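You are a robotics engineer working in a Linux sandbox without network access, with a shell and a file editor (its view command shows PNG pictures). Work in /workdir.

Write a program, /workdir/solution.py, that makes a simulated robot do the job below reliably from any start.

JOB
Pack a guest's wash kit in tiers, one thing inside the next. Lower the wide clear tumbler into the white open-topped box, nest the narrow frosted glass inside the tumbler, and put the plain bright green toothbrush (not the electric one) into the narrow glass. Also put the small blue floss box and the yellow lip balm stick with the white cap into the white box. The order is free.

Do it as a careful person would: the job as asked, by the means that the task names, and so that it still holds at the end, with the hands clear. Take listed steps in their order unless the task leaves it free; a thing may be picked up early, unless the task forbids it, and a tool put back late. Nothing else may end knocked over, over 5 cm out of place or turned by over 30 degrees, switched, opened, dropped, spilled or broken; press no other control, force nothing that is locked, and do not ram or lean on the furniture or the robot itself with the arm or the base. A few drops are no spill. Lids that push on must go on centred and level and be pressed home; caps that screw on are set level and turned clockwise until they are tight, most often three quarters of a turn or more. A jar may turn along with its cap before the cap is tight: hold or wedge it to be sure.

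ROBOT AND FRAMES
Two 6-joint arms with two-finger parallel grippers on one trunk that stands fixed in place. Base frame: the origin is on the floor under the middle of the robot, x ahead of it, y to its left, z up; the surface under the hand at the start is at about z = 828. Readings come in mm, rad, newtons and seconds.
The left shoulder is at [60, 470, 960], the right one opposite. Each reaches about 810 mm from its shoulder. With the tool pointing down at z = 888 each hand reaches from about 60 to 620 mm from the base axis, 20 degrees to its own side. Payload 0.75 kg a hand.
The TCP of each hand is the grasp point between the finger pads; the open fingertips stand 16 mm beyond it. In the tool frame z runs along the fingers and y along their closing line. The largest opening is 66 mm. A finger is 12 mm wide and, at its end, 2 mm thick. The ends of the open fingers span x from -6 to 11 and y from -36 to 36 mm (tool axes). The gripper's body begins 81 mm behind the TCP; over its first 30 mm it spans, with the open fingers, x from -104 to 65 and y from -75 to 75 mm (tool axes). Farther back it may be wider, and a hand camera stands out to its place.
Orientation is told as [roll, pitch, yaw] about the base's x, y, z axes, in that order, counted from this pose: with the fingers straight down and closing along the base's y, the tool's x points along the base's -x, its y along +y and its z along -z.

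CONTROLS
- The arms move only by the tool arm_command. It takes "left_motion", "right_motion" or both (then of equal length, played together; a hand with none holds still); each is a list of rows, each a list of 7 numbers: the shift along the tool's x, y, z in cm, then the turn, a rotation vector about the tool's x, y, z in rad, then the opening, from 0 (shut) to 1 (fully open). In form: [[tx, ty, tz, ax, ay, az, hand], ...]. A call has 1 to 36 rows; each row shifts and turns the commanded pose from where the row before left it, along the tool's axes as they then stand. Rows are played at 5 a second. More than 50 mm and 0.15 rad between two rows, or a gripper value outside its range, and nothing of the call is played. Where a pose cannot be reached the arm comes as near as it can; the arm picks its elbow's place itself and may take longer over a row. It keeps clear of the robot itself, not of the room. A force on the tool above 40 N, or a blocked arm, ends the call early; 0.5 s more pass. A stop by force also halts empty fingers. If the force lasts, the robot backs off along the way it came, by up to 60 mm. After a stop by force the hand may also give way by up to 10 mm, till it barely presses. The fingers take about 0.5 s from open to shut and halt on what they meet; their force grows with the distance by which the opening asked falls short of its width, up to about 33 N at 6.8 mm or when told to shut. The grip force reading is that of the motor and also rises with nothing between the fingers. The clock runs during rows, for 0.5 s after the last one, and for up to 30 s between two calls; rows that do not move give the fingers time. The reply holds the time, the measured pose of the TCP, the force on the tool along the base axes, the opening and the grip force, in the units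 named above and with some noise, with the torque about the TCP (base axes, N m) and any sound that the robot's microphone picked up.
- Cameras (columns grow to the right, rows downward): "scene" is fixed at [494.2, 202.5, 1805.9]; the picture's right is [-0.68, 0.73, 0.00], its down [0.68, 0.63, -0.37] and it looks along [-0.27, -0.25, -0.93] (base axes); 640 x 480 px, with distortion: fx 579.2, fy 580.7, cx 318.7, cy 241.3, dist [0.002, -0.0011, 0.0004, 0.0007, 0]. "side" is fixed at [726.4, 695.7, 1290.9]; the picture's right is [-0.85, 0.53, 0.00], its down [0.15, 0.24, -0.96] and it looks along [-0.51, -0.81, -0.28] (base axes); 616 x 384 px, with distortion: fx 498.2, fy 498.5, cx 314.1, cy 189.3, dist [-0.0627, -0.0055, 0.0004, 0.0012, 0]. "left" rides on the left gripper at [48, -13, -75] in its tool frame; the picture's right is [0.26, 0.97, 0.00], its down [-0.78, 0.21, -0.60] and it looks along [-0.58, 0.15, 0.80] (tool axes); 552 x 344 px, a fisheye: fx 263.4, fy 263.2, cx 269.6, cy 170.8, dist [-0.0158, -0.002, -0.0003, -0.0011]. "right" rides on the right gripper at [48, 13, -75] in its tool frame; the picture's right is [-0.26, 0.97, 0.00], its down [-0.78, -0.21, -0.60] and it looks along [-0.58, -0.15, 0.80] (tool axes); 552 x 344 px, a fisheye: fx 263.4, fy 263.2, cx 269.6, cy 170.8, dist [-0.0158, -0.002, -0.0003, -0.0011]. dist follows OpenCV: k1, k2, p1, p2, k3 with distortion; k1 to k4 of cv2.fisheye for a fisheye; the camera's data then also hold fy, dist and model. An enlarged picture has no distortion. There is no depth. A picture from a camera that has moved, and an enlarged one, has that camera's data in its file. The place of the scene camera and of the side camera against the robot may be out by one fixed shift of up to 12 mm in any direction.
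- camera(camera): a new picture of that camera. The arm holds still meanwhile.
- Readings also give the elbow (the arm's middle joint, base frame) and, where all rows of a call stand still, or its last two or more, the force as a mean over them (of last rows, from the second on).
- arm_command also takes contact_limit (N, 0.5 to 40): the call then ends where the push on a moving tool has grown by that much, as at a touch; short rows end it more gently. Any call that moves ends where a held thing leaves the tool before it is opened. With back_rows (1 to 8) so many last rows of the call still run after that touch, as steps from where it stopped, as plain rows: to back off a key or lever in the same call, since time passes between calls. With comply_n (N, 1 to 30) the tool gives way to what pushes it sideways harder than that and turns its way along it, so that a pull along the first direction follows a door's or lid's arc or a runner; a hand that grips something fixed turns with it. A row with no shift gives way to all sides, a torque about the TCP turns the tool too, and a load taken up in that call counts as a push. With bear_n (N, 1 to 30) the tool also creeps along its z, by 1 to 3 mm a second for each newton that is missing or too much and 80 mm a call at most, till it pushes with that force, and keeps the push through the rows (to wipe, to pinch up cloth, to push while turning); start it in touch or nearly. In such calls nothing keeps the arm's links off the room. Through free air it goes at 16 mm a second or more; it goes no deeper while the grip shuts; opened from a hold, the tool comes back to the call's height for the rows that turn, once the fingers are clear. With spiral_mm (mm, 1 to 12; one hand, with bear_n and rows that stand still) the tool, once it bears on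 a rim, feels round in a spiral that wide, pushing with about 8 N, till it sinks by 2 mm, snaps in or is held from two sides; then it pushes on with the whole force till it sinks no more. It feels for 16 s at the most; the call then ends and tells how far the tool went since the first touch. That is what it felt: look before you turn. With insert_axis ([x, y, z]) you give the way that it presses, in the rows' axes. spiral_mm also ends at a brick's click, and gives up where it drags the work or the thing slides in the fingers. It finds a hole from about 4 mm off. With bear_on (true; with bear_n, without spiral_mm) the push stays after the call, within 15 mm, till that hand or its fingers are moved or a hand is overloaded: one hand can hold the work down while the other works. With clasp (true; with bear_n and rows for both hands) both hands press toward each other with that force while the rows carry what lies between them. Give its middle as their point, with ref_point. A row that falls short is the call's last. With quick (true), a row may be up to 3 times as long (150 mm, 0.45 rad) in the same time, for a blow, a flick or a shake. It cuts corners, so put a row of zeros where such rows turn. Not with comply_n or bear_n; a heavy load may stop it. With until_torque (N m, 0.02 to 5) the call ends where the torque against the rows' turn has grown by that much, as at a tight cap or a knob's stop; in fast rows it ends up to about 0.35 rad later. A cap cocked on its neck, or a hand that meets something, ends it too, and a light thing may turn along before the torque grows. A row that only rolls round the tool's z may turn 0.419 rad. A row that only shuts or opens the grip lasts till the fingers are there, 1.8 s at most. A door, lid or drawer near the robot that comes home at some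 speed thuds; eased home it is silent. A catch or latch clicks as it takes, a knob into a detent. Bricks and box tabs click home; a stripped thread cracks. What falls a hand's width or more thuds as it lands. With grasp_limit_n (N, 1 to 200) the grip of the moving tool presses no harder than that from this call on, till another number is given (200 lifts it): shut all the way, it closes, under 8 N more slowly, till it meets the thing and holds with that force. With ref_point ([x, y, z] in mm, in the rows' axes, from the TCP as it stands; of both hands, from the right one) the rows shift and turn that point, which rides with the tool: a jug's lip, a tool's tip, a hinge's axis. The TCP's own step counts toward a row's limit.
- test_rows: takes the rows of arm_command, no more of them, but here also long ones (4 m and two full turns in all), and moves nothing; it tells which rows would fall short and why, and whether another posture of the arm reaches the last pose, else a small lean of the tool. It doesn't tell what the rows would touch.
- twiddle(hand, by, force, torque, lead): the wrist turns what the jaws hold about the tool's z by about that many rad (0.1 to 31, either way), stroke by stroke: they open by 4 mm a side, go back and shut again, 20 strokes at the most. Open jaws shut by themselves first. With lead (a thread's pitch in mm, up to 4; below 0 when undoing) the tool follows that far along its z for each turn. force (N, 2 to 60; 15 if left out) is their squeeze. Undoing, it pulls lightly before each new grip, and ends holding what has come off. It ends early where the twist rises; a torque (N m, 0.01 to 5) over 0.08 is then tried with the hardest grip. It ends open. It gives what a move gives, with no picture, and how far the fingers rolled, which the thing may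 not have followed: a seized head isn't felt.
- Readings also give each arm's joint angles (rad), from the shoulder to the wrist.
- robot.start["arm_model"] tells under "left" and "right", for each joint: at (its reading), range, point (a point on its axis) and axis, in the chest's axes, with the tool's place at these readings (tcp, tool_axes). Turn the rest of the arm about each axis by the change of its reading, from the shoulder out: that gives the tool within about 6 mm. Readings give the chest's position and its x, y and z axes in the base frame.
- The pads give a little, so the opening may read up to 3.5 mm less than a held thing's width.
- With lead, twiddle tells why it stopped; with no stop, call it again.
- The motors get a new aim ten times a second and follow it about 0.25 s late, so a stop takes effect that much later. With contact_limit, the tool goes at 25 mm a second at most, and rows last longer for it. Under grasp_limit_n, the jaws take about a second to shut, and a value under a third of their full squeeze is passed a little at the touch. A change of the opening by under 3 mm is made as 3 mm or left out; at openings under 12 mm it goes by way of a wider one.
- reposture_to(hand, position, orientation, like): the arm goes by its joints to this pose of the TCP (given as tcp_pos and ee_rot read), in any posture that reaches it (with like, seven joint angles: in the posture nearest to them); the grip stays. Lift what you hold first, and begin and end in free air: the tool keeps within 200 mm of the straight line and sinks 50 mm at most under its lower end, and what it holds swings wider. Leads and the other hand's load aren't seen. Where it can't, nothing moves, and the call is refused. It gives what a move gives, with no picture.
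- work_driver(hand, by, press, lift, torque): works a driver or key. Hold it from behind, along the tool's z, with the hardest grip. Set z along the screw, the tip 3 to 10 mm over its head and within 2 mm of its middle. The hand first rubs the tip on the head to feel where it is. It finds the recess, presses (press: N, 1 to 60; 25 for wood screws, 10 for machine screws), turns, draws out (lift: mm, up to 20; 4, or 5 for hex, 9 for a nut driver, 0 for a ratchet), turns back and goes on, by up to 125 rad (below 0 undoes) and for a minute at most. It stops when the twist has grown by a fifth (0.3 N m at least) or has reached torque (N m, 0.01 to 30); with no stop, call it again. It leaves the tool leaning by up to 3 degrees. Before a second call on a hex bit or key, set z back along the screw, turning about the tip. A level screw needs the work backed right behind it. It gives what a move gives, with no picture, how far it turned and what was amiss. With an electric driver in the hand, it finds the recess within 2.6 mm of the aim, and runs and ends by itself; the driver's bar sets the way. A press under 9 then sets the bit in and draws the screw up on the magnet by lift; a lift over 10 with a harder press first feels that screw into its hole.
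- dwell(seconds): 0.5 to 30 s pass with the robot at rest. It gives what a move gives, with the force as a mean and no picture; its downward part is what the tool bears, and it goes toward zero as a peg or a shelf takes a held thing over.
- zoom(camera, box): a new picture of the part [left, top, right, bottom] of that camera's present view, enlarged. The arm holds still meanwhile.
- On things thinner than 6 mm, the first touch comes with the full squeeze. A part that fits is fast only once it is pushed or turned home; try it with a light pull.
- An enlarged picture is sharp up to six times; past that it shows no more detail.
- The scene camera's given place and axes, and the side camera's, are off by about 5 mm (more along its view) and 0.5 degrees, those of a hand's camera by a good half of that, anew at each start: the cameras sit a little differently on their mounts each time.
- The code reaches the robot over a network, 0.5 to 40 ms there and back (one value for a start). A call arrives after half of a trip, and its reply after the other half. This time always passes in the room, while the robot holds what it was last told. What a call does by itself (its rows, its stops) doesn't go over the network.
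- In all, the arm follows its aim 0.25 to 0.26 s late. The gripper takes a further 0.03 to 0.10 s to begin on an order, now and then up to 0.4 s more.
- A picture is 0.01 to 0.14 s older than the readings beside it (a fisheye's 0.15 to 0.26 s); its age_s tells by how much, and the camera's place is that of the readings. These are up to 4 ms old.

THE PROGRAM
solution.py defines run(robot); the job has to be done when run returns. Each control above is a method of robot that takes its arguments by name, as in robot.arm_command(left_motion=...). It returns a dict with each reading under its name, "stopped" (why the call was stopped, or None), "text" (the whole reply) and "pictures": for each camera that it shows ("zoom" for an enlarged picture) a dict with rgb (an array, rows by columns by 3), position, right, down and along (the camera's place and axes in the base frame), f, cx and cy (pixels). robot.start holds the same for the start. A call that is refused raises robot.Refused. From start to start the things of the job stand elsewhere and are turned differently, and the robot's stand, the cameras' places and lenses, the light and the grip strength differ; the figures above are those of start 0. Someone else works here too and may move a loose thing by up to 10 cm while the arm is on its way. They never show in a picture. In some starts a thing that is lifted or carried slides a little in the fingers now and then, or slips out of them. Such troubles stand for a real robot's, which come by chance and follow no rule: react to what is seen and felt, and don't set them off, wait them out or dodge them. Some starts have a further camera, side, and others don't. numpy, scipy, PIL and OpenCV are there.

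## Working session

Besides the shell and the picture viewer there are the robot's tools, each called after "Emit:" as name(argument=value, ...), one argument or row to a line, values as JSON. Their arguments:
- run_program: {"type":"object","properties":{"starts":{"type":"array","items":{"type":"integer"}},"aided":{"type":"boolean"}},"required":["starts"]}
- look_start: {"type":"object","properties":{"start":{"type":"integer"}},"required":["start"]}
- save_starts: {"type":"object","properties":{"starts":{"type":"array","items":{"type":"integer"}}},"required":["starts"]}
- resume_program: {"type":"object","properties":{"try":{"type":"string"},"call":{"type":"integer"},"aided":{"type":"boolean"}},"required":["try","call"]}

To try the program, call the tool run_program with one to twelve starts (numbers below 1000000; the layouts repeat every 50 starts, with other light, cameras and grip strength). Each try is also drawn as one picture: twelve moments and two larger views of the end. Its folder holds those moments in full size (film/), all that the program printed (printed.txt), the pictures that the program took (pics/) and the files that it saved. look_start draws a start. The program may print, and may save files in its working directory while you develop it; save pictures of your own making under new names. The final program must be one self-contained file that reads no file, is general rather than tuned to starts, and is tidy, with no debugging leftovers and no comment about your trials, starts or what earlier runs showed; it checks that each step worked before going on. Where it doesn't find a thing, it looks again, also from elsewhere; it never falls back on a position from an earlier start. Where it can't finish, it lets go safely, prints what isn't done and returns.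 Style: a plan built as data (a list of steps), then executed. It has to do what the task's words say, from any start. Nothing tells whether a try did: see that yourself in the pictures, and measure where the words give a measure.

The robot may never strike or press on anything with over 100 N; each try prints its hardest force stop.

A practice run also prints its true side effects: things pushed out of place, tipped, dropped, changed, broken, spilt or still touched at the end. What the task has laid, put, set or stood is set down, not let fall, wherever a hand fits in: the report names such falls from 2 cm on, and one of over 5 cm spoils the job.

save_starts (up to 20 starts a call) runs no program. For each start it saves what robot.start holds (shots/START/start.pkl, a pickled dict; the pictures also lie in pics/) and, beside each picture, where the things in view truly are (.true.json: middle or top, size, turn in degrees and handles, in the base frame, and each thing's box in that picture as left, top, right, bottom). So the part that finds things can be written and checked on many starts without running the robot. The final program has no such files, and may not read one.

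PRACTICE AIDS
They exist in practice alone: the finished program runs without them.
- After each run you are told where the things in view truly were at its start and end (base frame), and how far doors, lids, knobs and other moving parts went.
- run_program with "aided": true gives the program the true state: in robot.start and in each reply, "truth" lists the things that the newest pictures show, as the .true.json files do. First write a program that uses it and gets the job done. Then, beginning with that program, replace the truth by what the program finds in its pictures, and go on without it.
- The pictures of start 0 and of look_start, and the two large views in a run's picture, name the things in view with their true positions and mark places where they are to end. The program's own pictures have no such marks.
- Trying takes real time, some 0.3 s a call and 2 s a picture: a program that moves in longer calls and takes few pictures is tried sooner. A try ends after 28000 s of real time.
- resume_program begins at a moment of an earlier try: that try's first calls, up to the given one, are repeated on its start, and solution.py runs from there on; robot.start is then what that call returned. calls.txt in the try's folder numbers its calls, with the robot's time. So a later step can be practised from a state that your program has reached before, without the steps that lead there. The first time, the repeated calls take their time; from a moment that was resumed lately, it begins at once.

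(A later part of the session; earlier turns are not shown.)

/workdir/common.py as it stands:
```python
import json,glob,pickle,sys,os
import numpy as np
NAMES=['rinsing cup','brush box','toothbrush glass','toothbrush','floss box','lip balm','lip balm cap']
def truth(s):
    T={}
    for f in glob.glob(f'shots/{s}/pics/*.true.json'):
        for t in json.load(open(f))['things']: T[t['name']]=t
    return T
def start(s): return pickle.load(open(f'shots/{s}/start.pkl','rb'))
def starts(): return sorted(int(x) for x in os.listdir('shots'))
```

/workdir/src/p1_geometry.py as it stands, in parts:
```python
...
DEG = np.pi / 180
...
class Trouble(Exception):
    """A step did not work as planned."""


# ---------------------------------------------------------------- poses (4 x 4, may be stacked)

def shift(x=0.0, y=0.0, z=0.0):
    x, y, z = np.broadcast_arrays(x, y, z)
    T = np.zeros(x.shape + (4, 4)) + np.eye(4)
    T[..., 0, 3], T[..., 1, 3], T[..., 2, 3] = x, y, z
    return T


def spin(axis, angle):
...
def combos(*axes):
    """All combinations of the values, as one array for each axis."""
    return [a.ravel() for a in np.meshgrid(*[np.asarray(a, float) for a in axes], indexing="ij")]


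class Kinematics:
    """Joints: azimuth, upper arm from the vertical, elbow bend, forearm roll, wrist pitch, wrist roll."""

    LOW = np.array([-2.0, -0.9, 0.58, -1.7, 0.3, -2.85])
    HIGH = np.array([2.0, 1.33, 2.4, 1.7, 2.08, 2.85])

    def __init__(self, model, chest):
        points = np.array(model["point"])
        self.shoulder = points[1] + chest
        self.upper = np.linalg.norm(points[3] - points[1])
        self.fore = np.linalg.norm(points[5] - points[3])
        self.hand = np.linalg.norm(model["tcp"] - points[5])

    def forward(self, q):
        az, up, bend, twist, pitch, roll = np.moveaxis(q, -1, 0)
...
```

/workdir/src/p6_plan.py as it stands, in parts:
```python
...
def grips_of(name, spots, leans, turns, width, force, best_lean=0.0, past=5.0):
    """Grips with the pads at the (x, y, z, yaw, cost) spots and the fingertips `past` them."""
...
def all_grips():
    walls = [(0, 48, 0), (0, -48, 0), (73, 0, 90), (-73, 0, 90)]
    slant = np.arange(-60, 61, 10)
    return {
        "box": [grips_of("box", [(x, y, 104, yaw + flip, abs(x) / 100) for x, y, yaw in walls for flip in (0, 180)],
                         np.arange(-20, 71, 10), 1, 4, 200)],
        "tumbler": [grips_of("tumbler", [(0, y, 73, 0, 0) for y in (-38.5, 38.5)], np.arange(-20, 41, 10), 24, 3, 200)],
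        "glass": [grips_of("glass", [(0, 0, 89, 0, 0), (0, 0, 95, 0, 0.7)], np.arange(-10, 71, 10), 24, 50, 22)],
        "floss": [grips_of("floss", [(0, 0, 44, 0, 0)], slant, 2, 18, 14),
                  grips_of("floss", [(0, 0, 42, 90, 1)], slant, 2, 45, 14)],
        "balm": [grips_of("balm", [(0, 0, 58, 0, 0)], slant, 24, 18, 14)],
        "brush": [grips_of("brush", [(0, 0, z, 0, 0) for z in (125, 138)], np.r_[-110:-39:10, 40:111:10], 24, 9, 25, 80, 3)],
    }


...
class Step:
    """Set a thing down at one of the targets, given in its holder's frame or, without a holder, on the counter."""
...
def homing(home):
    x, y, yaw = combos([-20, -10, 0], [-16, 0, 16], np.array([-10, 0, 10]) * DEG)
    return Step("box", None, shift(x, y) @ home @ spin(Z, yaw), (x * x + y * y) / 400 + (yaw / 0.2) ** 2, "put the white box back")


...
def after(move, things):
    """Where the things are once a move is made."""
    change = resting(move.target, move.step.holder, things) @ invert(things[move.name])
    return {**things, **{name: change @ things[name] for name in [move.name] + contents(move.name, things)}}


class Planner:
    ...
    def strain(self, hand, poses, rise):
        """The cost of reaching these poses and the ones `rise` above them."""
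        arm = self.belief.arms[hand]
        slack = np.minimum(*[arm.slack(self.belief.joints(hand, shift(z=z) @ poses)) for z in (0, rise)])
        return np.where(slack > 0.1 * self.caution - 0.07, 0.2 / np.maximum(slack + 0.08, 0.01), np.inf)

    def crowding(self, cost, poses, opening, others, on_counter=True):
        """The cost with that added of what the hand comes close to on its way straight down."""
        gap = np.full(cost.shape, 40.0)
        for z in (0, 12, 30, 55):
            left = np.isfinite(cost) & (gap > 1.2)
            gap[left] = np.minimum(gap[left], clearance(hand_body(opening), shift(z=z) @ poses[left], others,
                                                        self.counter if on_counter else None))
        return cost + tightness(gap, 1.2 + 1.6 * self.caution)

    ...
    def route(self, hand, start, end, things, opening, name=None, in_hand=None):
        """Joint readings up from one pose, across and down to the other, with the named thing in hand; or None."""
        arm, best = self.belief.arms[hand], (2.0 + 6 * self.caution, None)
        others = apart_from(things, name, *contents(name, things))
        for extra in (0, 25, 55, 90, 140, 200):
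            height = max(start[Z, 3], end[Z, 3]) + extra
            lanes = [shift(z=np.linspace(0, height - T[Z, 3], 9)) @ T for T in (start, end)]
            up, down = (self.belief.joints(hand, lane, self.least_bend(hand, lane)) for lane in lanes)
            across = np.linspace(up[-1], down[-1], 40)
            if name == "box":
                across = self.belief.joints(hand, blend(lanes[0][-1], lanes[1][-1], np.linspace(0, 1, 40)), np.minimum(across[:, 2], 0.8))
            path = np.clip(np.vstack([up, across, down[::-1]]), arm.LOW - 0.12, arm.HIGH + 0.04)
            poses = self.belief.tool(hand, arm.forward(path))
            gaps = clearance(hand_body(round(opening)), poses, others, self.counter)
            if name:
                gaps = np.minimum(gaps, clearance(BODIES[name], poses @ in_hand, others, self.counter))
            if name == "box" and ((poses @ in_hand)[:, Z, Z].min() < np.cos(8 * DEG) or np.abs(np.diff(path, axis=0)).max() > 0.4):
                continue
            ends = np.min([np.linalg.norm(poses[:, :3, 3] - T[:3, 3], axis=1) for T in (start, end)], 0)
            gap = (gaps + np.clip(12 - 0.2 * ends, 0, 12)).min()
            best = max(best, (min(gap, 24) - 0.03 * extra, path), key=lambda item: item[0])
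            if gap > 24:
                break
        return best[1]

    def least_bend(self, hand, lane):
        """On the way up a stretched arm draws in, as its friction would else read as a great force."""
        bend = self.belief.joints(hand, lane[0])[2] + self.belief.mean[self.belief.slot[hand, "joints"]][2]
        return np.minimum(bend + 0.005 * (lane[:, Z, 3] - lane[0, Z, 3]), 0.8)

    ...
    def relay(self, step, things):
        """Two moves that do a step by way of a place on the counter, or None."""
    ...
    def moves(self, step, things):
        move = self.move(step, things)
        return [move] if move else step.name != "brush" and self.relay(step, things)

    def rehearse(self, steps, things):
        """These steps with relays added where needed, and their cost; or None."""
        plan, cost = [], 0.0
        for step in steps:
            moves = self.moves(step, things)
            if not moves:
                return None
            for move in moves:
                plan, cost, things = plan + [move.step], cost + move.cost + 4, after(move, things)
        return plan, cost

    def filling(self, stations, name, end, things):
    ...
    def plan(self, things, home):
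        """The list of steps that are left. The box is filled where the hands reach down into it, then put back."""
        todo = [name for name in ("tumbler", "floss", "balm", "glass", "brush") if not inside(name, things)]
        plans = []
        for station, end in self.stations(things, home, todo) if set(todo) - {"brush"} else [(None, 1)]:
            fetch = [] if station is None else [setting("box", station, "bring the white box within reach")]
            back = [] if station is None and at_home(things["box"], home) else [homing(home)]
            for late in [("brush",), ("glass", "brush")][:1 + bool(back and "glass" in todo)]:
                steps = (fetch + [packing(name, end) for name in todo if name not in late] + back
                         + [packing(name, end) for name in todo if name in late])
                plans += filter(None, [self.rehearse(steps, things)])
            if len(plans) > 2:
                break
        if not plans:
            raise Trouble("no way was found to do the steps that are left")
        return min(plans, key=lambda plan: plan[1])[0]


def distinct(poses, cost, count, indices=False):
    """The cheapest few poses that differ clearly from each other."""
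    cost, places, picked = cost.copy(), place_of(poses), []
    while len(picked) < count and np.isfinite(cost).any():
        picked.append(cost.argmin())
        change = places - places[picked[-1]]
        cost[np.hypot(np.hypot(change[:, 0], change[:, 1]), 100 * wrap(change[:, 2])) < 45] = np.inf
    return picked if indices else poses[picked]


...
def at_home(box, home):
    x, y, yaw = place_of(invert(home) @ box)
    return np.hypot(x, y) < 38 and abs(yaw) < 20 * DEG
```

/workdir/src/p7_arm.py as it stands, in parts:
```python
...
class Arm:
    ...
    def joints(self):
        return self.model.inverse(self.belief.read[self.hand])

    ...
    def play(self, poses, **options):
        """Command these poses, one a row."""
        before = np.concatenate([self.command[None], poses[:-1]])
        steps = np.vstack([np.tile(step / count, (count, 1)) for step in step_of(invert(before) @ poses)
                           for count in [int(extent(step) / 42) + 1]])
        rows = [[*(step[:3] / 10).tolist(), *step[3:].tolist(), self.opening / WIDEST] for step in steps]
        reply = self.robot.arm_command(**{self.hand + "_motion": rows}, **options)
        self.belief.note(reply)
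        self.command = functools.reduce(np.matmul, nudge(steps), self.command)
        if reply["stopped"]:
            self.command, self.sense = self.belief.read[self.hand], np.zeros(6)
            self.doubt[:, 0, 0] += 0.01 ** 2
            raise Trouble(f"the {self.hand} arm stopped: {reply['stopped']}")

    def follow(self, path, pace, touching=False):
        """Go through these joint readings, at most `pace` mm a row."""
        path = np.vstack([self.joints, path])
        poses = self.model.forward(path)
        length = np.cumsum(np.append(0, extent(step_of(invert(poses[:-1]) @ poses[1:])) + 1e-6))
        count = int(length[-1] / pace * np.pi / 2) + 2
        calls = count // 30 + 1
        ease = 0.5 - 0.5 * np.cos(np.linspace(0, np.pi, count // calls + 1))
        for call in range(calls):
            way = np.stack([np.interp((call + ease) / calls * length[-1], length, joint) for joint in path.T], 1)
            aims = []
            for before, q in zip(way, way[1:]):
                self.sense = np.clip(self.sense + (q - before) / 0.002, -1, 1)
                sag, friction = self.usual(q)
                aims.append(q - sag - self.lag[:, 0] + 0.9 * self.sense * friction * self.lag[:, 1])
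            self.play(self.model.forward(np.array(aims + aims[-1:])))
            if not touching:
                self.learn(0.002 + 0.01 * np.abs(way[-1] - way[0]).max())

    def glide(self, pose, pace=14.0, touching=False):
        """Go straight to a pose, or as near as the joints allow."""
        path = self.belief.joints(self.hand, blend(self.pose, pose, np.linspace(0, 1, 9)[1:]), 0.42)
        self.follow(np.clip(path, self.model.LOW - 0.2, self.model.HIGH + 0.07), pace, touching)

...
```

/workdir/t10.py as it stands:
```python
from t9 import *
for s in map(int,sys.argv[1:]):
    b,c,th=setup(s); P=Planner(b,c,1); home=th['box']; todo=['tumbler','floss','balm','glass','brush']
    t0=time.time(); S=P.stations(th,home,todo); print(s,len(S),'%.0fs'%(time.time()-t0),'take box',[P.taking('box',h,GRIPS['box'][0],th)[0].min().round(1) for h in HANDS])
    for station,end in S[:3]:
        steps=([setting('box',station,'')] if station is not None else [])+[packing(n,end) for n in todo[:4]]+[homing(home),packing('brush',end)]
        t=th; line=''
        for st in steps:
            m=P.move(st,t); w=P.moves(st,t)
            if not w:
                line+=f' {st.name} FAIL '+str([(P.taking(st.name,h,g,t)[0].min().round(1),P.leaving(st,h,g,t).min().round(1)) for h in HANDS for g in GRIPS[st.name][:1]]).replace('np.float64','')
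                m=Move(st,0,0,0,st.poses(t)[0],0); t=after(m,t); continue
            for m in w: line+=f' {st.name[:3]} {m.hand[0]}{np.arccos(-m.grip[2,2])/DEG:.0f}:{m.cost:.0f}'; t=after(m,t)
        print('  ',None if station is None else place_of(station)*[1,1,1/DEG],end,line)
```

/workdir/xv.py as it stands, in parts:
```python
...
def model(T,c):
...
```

View /workdir/v/a.png

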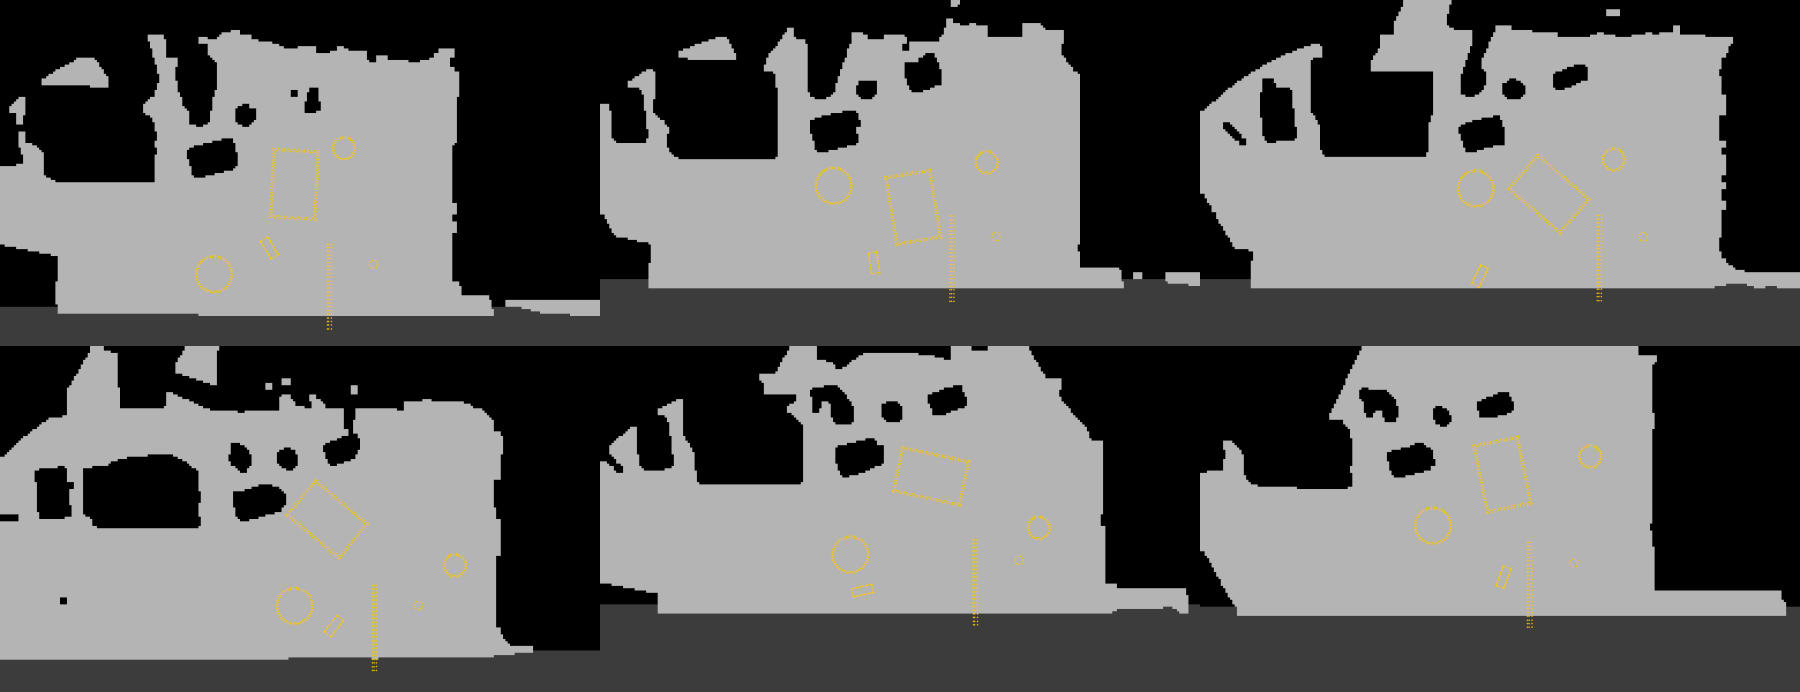

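```bash
cd /workdir; export OMP_NUM_THREADS=1 OPENBLAS_NUM_THREADS=1; (timeout 570 python3 t9.py $(seq 0 19) > v/o1.txt 2>&1 & timeout 570 python3 t9.py $(seq 20 39) > v/o2.txt 2>&1; wait); cat v/o1.txt v/o2.txt | awk '{n=gsub(/\|/,"|"); if (n==0||n>8) print; else printf "%s:%s/%d ", $1,$2,n+1}'
```

```text
0:18s/9 1:9s/9 2:10s/9 3:24s/9 4:10s/7 5:26s/8 6 8s no way was found to do the steps that are left
7 7s no way was found to do the steps that are left
8:21s/9 9:15s/8 10:16s/8 11:54s/9 12:7s/8 13 20s box@440,-240,6 r30:3 | tum@380,20 l10:2 | tum r10:4 | flo@360,-20 l20:2 | flo r0:7 | bal r10:5 | gla@380,-140 r50:3 | gla r10:4 | box@567,-128,97 r20:3 | bru r70:4
14:7s/6 15:35s/9 16 34s box@380,80,157 r30:4 | tum l10:4 | flo@380,200 l50:4 | flo l0:8 | bal@320,-20 r10:2 | bal l10:5 | gla@320,-20 r10:2 | gla l20:5 | box@537,-50,157 r40:4 | bru r70:4
17:28s/9 18 8s no way was found to do the steps that are left
19:12s/9 20:16s/9 21:7s/9 22:16s/9 23:10s/8 24 49s box@420,120,19 l50:3 | tum@520,260 l10:2 | tum l10:4 | flo l0:7 | bal@360,0 r20:2 | bal l10:6 | gla@400,0 r30:2 | gla l30:6 | box@440,80,-10 l10:3 | box@560,-12,-46 r40:8 | bru r70:4
25:5s/8 26:17s/9 27:49s/8 28:8s/9 29:20s/8 30:23s/9 31 72s no way was found to do the steps that are left
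32:8s/8 33:9s/8 34:14s/9 35 12s no way was found to do the steps that are left
36 15s box@420,180,-148 l30:3 | tum l10:3 | flo@340,260 l30:3 | flo l0:10 | bal@320,20 r20:2 | bal l10:4 | gla@360,20 r30:2 | gla l20:4 | box@509,43,-163 l20:3 | bru l60:4
37:12s/9 38 17s box@460,300,-38 l40:3 | tum l0:3 | flo@340,240 l30:2 | flo l0:7 | bal@320,40 r20:2 | bal l10:4 | gla@380,60 r40:3 | gla l10:4 | box@578,41,-98 l40:3 | bru r70:4
39:10s/9 
```

```bash
cd /workdir; python3 - <<'E'
s=open('src/p1_geometry.py').read()
s=s.replace("LOW = np.array([-2.0, -0.9, 0.58,","LOW = np.array([-2.0, -0.9, 0.38,")
s=s.replace('''    HIGH = np.array([2.0, 1.33, 2.4, 1.7, 2.08, 2.85])
''','''    HIGH = np.array([2.0, 1.33, 2.4, 1.7, 2.08, 2.85])
    EASY_BEND = 0.78    # with a straighter elbow the joints' friction reads as a great force
''')
open('src/p1_geometry.py','w').write(s)
s=open('src/p6_plan.py').read()
a=s.index("        slack = np.minimum(*[arm.slack"); b=s.index("    def crowding")
s=s[:a]+'''        low, high = (self.belief.joints(hand, shift(z=z) @ poses) for z in (0, rise))
        slack = np.minimum(arm.slack(low), arm.slack(high))
        cost = 0.12 / np.maximum(slack + 0.08, 0.01) + 70 * np.maximum(arm.EASY_BEND - high[..., 2], 0) ** 2
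        return np.where(slack > 0.1 * self.caution - 0.07, cost, np.inf)

'''+s[b:]
s=s.replace('''        """On the way up a stretched arm draws in, as its friction would else read as a great force."""''','''        """On the way up a stretched arm draws in."""''')
s=s.replace("lane[0, Z, 3]), 0.8)","lane[0, Z, 3]), Kinematics.EASY_BEND)").replace("np.minimum(across[:, 2], 0.8)","np.minimum(across[:, 2], arm.EASY_BEND)")
s=s.replace("arm.LOW - 0.12, arm.HIGH + 0.04","arm.LOW - 0.1, arm.HIGH + 0.07")
s=s.replace('''    x, y, yaw = combos([-20, -10, 0], [-16, 0, 16], np.array([-10, 0, 10]) * DEG)
    return Step("box", None, shift(x, y) @ home @ spin(Z, yaw), (x * x + y * y) / 400 + (yaw / 0.2) ** 2, "put the white box back")''',
'''    x, y, yaw = combos([-24, -12, 0], [-20, -10, 0, 10, 20], np.array([-18, -9, 0, 9, 18]) * DEG)
    return Step("box", None, shift(x, y) @ home @ spin(Z, yaw), (x * x + y * y) / 500 + (yaw / 0.25) ** 2, "put the white box back")''')
s=s.replace("return np.hypot(x, y) < 38 and abs(yaw) < 20 * DEG","return np.hypot(x, y) < 41 and abs(yaw) < 24 * DEG")
s=s.replace('''        move = self.move(step, things)
        return [move] if move else step.name != "brush" and self.relay(step, things)
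''','''        """One move that does a step, or two where that is easier; or None."""
        move = self.move(step, things)
        if step.name == "brush" or move and move.cost < 13:
            return move and [move]
        return min(filter(None, [move and [move], self.relay(step, things)]), key=price, default=None)
''')
s=s.replace('''        plan, cost = [], 0.0
        for step in steps:
            moves = self.moves(step, things)
            if not moves:
                return None
            for move in moves:
                plan, cost, things = plan + [move.step], cost + move.cost + 4, after(move, things)
        return plan, cost
''','''        plan = []
        for step in steps:
            moves = self.moves(step, things)
            if not moves:
                return None
            for move in moves:
                plan, things = plan + [move], after(move, things)
        return plan
''').replace('"""These steps with relays added where needed, and their cost; or None."""','"""The moves for these steps, or None."""')
s=s.replace("return min(plans, key=lambda plan: plan[1])[0]","return [move.step for move in min(plans, key=price)]")
s=s.replace('''def distinct(''','''def price(moves):
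    return sum(move.cost + 4 for move in moves)


def distinct(''')
s=s.replace('''        "box": [grips_of("box", [(x, y, 104, yaw + flip, abs(x) / 100) for x, y, yaw in walls for flip in (0, 180)],
                         np.arange(-20, 71, 10), 1, 4, 200)],''','''        "box": [grips_of("box", [(x, y, z, yaw + flip, abs(x) / 100 + (z - 104) / 3) for x, y, yaw in walls
                                 for flip in (0, 180) for z in (104, 110)], np.arange(-10, 71, 10), 1, 4, 200)],''')
open('src/p6_plan.py','w').write(s)

s=open('src/p7_arm.py').read()
s=s.replace('''    def follow(self, path, pace, touching=False):
        """Go through these joint readings, at most `pace` mm a row."""
''','''    def follow(self, path, pace, touching=False):
        """Go through these joint readings, at most `pace` mm a row. A stretched arm that is stopped goes on more slowly."""
        for tries_left in range(4, -1, -1):
            try:
                return self.pass_through(path, pace, touching)
            except Overload:
                if not tries_left or self.joints[2] > self.model.EASY_BEND:
                    raise
                path, pace = path[np.abs(path - self.joints).max(1).argmin():], max(0.6 * pace, 6)

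    def pass_through(self, path, pace, touching):
''')
s=s.replace('''            raise Trouble(f"the {self.hand} arm stopped: {reply['stopped']}")''','''            raise (Overload if "force" in reply["stopped"] else Trouble)(f"the {self.hand} arm {reply['stopped']}")''')
s=s.replace("np.linspace(0, 1, 9)[1:]), 0.42)","np.linspace(0, 1, 9)[1:]), 0.3)").replace("self.model.LOW - 0.2, self.model.HIGH + 0.07","self.model.LOW - 0.15, self.model.HIGH + 0.08")
open('src/p7_arm.py','w').write(s)
s=open('src/p1_geometry.py').read()
s=s.replace('''    """A step did not work as planned."""
''','''    """A step did not work as planned."""


class Overload(Trouble):
    """An arm was stopped by the force on it."""
''')
open('src/p1_geometry.py','w').write(s)
E
export OMP_NUM_THREADS=1 OPENBLAS_NUM_THREADS=1; (timeout 570 python3 t9.py 6 7 13 16 > v/o1.txt 2>&1 & timeout 570 python3 t9.py 18 31 35 24 > v/o2.txt 2>&1; wait); cat v/o1.txt v/o2.txt; python3 t10.py 18 31| sed 's/np.float64//g' | cut -c1-250; python3 build.py dbg.py
```

```text
6 18s box@440,0,92 r50:6 | box@480,280,167 l30:2 | tum l0:3 | flo l0:6 | bal@360,0 r10:1 | bal l10:4 | gla@380,20 r20:1 | gla l10:3 | box@589,-1,96 l50:14 | bru r70:3
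7 18s box@500,320,177 l40:7 | tum l0:3 | flo l0:7 | bal@380,40 r20:1 | bal l10:4 | gla@420,100 r50:3 | gla l10:3 | box@609,54,-168 l40:4 | bru l70:4
13 13s box@480,-240,6 r30:2 | tum@380,0 l10:1 | tum r0:3 | flo@360,-20 l20:2 | flo r0:6 | bal r10:4 | gla r40:9 | box@567,-128,97 r20:3 | bru r70:3
16 22s box@360,180,97 l50:3 | tum l0:3 | flo l0:7 | bal@320,0 r10:1 | bal l10:4 | gla@320,0 r10:1 | gla l10:3 | box@537,-50,157 l50:6 | bru r70:3
18 10s no way was found to do the steps that are left
31 40s box@600,-140,67 r40:2 | box@420,-240,-21 r50:4 | tum@380,0 l10:1 | tum r0:3 | flo@360,-20 l20:2 | flo r0:6 | bal@440,-140 r20:3 | bal r10:4 | gla r10:5 | box@611,-132,38 r40:6 | bru r60:4
35 9s box@480,-200,75 r40:9 | tum r20:4 | flo r0:6 | bal r10:4 | gla r30:7 | box@594,-37,90 r40:4 | bru r70:4
24 16s box@400,120,-101 l50:3 | tum l10:3 | flo l0:6 | bal@360,0 r20:1 | bal l10:6 | gla@360,0 r20:2 | gla l20:4 | box@580,4,-56 l50:6 | bru r70:3
18 16 1s take box [(inf), (inf)]
   [480. 260.  95.] 1  box FAIL [((inf), (0.8)), ((inf), (inf))] tum l10:3 flo l0:6 bal r10:1 bal l10:4 gla r20:2 gla l10:3 box FAIL [((1.5), (2.3)), ((inf), (3.8))] bru l70:4
   [480. 220.  80.] 1  box FAIL [((inf), (0.8)), ((inf), (inf))] tum l10:3 flo l0:6 bal r10:1 bal l10:4 gla r20:2 gla l10:3 box FAIL [((1.6), (2.3)), ((inf), (3.8))] bru l70:4
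   [480. 220.  95.] -1  box FAIL [((inf), (0.8)), ((inf), (inf))] tum l10:3 flo l0:6 bal r10:1 bal l10:4 gla r20:1 gla l20:4 box l40:6 bru r70:4
31 16 2s take box [(inf), (1.4)]
   [ 420. -240.  -22.] -1  box r40:2 box r50:4 tum l10:1 tum r0:3 flo l20:2 flo r0:6 bal r20:3 bal r10:4 gla r10:5 box FAIL [((inf), (inf)), ((1.4), (0.9))] bru r70:3
   [ 420. -240.  -22.] 1  box r40:2 box r50:4 tum l10:1 tum r0:3 flo l20:2 flo r0:6 bal r20:3 bal r10:4 gla r10:5 box r40:6 bru r60:4
   [ 540. -180.    8.] 1  box r40:3 tumbler FAIL [((0.4), (inf)), ((inf), (5.2))] flo l20:2 flo r0:9 bal r10:7 gla r30:7 box r40:6 bru r70:4
```

```bash
cd /workdir && ls && wc -l src/*.py && cat src/p1_geometry.py src/p2_things.py
```

```text
build
build.py
common.py
dbg.py
dev.py
e1.py
e2.py
e3.py
e4.py
e5.py
fit2.py
fit3.py
mont.py
pics
pnp.py
runs
shots
solution.py
src
start0
t1.py
t10.py
t11.py
t12.py
t13.py
t2.py
t3.py
t4.py
t5.py
t6.py
t7.py
t8.py
t9.py
tab.py
tipfit.py
v
xlib.py
xv.py
  142 src/p1_geometry.py
  139 src/p2_things.py
  171 src/p3_vision.py
  203 src/p4_belief.py
  140 src/p5_room.py
  369 src/p6_plan.py
  121 src/p7_arm.py
  309 src/p8_job.py
 1594 total
"""Pack a wash kit: floss, lip balm and tumbler into the box, glass into the tumbler, brush into the glass.

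Things are found by fitting their outlines to the pictures. The same fits calibrate the scene camera and
both arms. Grips and paths are chosen against a model of the hand. Lengths are in mm, angles in rad.
"""
import functools
import itertools
from dataclasses import dataclass, replace

import cv2
import numpy as np
from scipy.spatial.transform import Rotation

X, Y, Z = range(3)
DEG = np.pi / 180
COUNTER = 828.0
HANDS = ("left", "right")


class Trouble(Exception):
    """A step did not work as planned."""


class Overload(Trouble):
    """An arm was stopped by the force on it."""


# ---------------------------------------------------------------- poses (4 x 4, may be stacked)

def shift(x=0.0, y=0.0, z=0.0):
    x, y, z = np.broadcast_arrays(x, y, z)
    T = np.zeros(x.shape + (4, 4)) + np.eye(4)
    T[..., 0, 3], T[..., 1, 3], T[..., 2, 3] = x, y, z
    return T


def spin(axis, angle):
    angle = np.asarray(angle, float)
    T = np.zeros(angle.shape + (4, 4)) + np.eye(4)
    i, j = (axis + 1) % 3, (axis + 2) % 3
    T[..., i, i] = T[..., j, j] = np.cos(angle)
    T[..., j, i], T[..., i, j] = np.sin(angle), -np.sin(angle)
    return T


def nudge(step):
    """The pose for a shift and a rotation vector."""
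    step = np.asarray(step, float)
    T = shift(step[..., 0], step[..., 1], step[..., 2])
    T[..., :3, :3] = Rotation.from_rotvec(step[..., 3:].reshape(-1, 3)).as_matrix().reshape(T.shape[:-2] + (3, 3))
    return T


def step_of(T):
    """The shift and the rotation vector of a pose."""
    turn = Rotation.from_matrix(T[..., :3, :3].reshape(-1, 3, 3)).as_rotvec().reshape(T.shape[:-2] + (3,))
    return np.concatenate([T[..., :3, 3], turn], -1)


def invert(T):
    out = np.zeros_like(T)
    out[..., :3, :3] = np.swapaxes(T[..., :3, :3], -1, -2)
    out[..., :3, 3] = -np.einsum("...ij,...j->...i", out[..., :3, :3], T[..., :3, 3])
    out[..., 3, 3] = 1
    return out


def apply(T, points):
    return points @ np.swapaxes(T[..., :3, :3], -1, -2) + T[..., None, :3, 3]


def flat(place):
    """The pose for (x, y, yaw)."""
    place = np.asarray(place, float)
    return shift(place[..., 0], place[..., 1]) @ spin(Z, place[..., 2])


def place_of(T):
    return np.stack([T[..., 0, 3], T[..., 1, 3], np.arctan2(T[..., 1, 0], T[..., 0, 0])], -1)


def blend(A, B, share):
    """Poses on the straight way from A to B."""
    return A @ nudge(np.multiply.outer(share, step_of(invert(A) @ B)))


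def pointing(yaw, lean=0.0):
    """The tool pointing down, turned by yaw, with its fingers leant toward where the hand camera looks."""
    return spin(Z, yaw) @ spin(Y, np.pi - np.asarray(lean, float))


def unit(v):
    return v / (np.linalg.norm(v, axis=-1, keepdims=True) + 1e-12)


def wrap(angle):
    return (angle + np.pi) % (2 * np.pi) - np.pi


def combos(*axes):
    """All combinations of the values, as one array for each axis."""
    return [a.ravel() for a in np.meshgrid(*[np.asarray(a, float) for a in axes], indexing="ij")]


class Kinematics:
    """Joints: azimuth, upper arm from the vertical, elbow bend, forearm roll, wrist pitch, wrist roll."""

    LOW = np.array([-2.0, -0.9, 0.38, -1.7, 0.3, -2.85])
    HIGH = np.array([2.0, 1.33, 2.4, 1.7, 2.08, 2.85])
    EASY_BEND = 0.78    # with a straighter elbow the joints' friction reads as a great force

    def __init__(self, model, chest):
        points = np.array(model["point"])
        self.shoulder = points[1] + chest
        self.upper = np.linalg.norm(points[3] - points[1])
        self.fore = np.linalg.norm(points[5] - points[3])
        self.hand = np.linalg.norm(model["tcp"] - points[5])

    def forward(self, q):
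        az, up, bend, twist, pitch, roll = np.moveaxis(q, -1, 0)
        return (shift(*self.shoulder) @ spin(Z, az) @ spin(Y, up) @ shift(z=self.upper) @ spin(Y, bend)
                @ shift(z=self.fore) @ spin(Z, twist) @ spin(Y, pitch) @ spin(Z, roll) @ shift(z=self.hand))

    def inverse(self, T, least_bend=0.0):
        d = T[..., :3, 3] - self.hand * T[..., :3, 2] - self.shoulder
        az = np.arctan2(d[..., 1], d[..., 0])
        cosine = ((d ** 2).sum(-1) - self.upper ** 2 - self.fore ** 2) / (2 * self.upper * self.fore)
        bend = np.arccos(np.clip(cosine, -1, np.cos(least_bend)))
        up = (np.arctan2(np.hypot(d[..., 0], d[..., 1]), d[..., 2])
              - np.arctan2(self.fore * np.sin(bend), self.upper + self.fore * np.cos(bend)))
        M = spin(Y, -up - bend) @ spin(Z, -az) @ T
        return np.stack([az, up, bend, np.arctan2(M[..., 1, 2], M[..., 0, 2]), np.arccos(np.clip(M[..., 2, 2], -1, 1)),
                         np.arctan2(M[..., 2, 1], -M[..., 2, 0])], -1)

    def slack(self, q):
        """How far the joints are from their working limits; below 0 the pose is out of reach."""
        return np.minimum(q - self.LOW, self.HIGH - q).min(-1)

    def lever(self, q):
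        """How far the wrist stands out from the shoulder and from the elbow, in metres."""
        fore = self.fore * np.sin(q[..., 1] + q[..., 2])
        return (self.upper * np.sin(q[..., 1]) + fore) / 1000, fore / 1000


# ---------------------------------------------------------------- the things and their outlines

WHITE, BLUE, GREEN, YELLOW, BLACK, LIP, FROST, DARK_RING, PALE_RING = range(9)
FINGERTIP, WIDEST = 15.3, 66.0


def strokes(point, tangent, out, cue, limit=-1.0, rounding=0.0):
    """Outline samples. Each shows where the silhouette's normal lies within `limit` (a cosine) of `out`."""
    rows = np.ones((len(point), 13))
    rows[:, 0:3], rows[:, 3:6], rows[:, 6:9] = point, unit(np.array(tangent, float)), unit(np.array(out, float))
    rows[:, 9:12] = limit, rounding, cue
    return rows


def faint(*parts):
    """Samples that help a fit but often do not show."""
    rows = np.vstack(parts)
    rows[:, 12] = 0.5
    return rows


def spaced(a, b, step):
    count = max(1, int(round(np.linalg.norm(np.subtract(b, a)) / step)))
    return np.add(a, np.multiply.outer((np.arange(count) + 0.5) / count, np.subtract(b, a)))


def circle(radius, step):
    angle = spaced(0, 2 * np.pi, step / radius)
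    return np.stack([np.cos(angle), np.sin(angle), 0 * angle], 1)


def ring(radius, z, cue, step, facing=0):
    """A circle that always shows, or the edge of a cylinder's end that faces up (1) or down (-1)."""
    out = circle(radius, step)
    return strokes(out * radius + [0, 0, z], np.cross([0, 0, 1], out), out + [0, 0, facing], cue, 0.707 if facing else -1)


def flanks(radii, heights, cue, step):
    axis = spaced([0, 0, heights[0]], [0, 0, heights[1]], step)
    rows = np.vstack([strokes(axis, [0, 0, 1], [side, 0.01 * side, 0], cue) for side in (-1, 1)])
    rows[:, 10] = np.interp(rows[:, Z], heights, radii)
    return rows


def cuboid(half_x, half_y, low, high):
    return np.stack(np.meshgrid([-half_x, half_x], [-half_y, half_y], [low, high], indexing="ij"), -1)


def block(corners, cue, step, rounding=0.0):
    """The edges of a solid with 2 x 2 x 2 corners."""
    middle, rows = corners.mean((0, 1, 2)), []
    for axis, i, j in itertools.product(range(3), (0, 1), (0, 1)):
        c = np.moveaxis(corners, axis, 0)
        a, b = c[:, i, j]
        normals = [unit(np.cross(b - a, other - a)) for other in (c[0, 1 - i, j], c[0, i, 1 - j])]
        first, second = [n * np.sign(n @ (a - middle)) for n in normals]
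        rows.append(strokes(spaced(a, b, step), b - a, first + second, cue, first @ unit(first + second), rounding))
    return np.vstack(rows)


def box_outline():
    c = cuboid(71.0, 46.0, 0.0, 125.0)[:, :, 1].reshape(4, 3)[[0, 1, 3, 2, 0]]
    lip = [strokes(spaced(a, b, 12), b - a, -(a + b) * [1, 1, 0], LIP) for a, b in zip(c, c[1:])]
    return np.vstack([block(cuboid(72.5, 47.5, 2.5, 122.5), WHITE, 8, 2.5), faint(*lip)])


def brush_outline():
    head = block(cuboid(10.5, 4.0, 158.0, 184.0) + [6.0, 0, 0], GREEN, 5)
    return np.vstack([flanks((5.1, 3.85), (2, 154), GREEN, 8), ring(5, 0, GREEN, 4, -1),
                      head[(head[:, Z] > 159) | (head[:, X] > 6)]])


def glass_outline():
    return np.vstack([ring(24.8, 105, FROST, 3.5, 1), ring(23.4, 105, PALE_RING, 3.5, -1),
                      faint(ring(19.2, 6, FROST, 7), flanks((21.0, 24.0), (10, 100), FROST, 10))])


def balm_outline():
    return np.vstack([ring(8.6, 65.7, WHITE, 2.5, 1), flanks((9, 9), (41, 64), WHITE, 4), ring(9, 40, WHITE, 3, -1),
                      flanks((8.9, 8.9), (2, 34), YELLOW, 7), ring(8.5, 0, YELLOW, 5, -1)])


def finger_outline(opening):
    rows = []
    for side in (-1, 1):
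        corners = np.array([[[(x + back * dx, side * (opening / 2 + y + back * dy), FINGERTIP - back) for back in (0, 36)]
                             for y, dy in ((-0.08, 0.093), (1.63, 0.434))] for x, dx in ((-1.4, -0.347), (8.4, 0.199))])
        edges = block(corners, BLACK, 1.5)
        rows.append(edges[edges[:, Z] > FINGERTIP - 30])
    return np.vstack(rows)


@dataclass(frozen=True)
class Kind:
    """A thing in its own frame: the origin is in the middle of its foot and z runs up it."""
    title: str
    half: tuple          # half its length and width
    height: float
    outline: np.ndarray
    rests: tuple         # (pose on a surface, period of its yaw, colour at its middle or None) for each way it may rest
    grain: float         # how finely it is searched for
    wall: float = 0.0
    floor: float = 0.0
    taper: float = 0.0   # how much narrower its foot is, on each side

    @property
    def round(self):
        return self.half[0] == self.half[1]

    @property
    def middle(self):
        return shift(z=self.height / 2)

    @property
    def radius(self):
        return float(np.linalg.norm([*self.half, self.height / 2]))


def lying(height, thickness, roll=0.0):
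    return shift(-height / 2, 0, thickness / 2) @ spin(Y, np.pi / 2) @ spin(Z, roll)


UPRIGHT = np.eye(4)
KINDS = {
    "box": Kind("white box", (75, 50), 125, box_outline(), ((UPRIGHT, np.pi, None),), 12, wall=4, floor=4),
    "tumbler": Kind("tumbler", (40, 40), 92, ring(38.5, 91.5, DARK_RING, 4), ((UPRIGHT, 0, None),), 3,
                    wall=3, floor=12, taper=3),
    "glass": Kind("narrow glass", (25, 25), 105, glass_outline(), ((UPRIGHT, 0, None),), 2.5, wall=3, floor=6, taper=3),
    "floss": Kind("floss box", (22.5, 9), 50, block(cuboid(21.6, 8.1, 0.8, 49.2), BLUE, 4, 0.8),
                  ((UPRIGHT, np.pi, BLUE), (lying(50, 18, np.pi / 2), np.pi, BLUE), (lying(50, 45), np.pi, BLUE)), 4),
    "balm": Kind("lip balm", (9, 9), 66, balm_outline(), ((UPRIGHT, 0, None), (lying(66, 17.5), 2 * np.pi, YELLOW)), 3.5),
    "brush": Kind("toothbrush", (5, 5), 184, brush_outline(),
                  tuple((lying(184, 10, roll), 2 * np.pi, GREEN) for roll in (np.pi / 2, -np.pi / 2)), 4),
}
BOX_INSIDE = np.array([71.0, 46.0])
HOLDERS = {"tumbler": "box", "floss": "box", "balm": "box", "glass": "tumbler", "brush": "glass"}
SMALL = ("floss", "balm")
```

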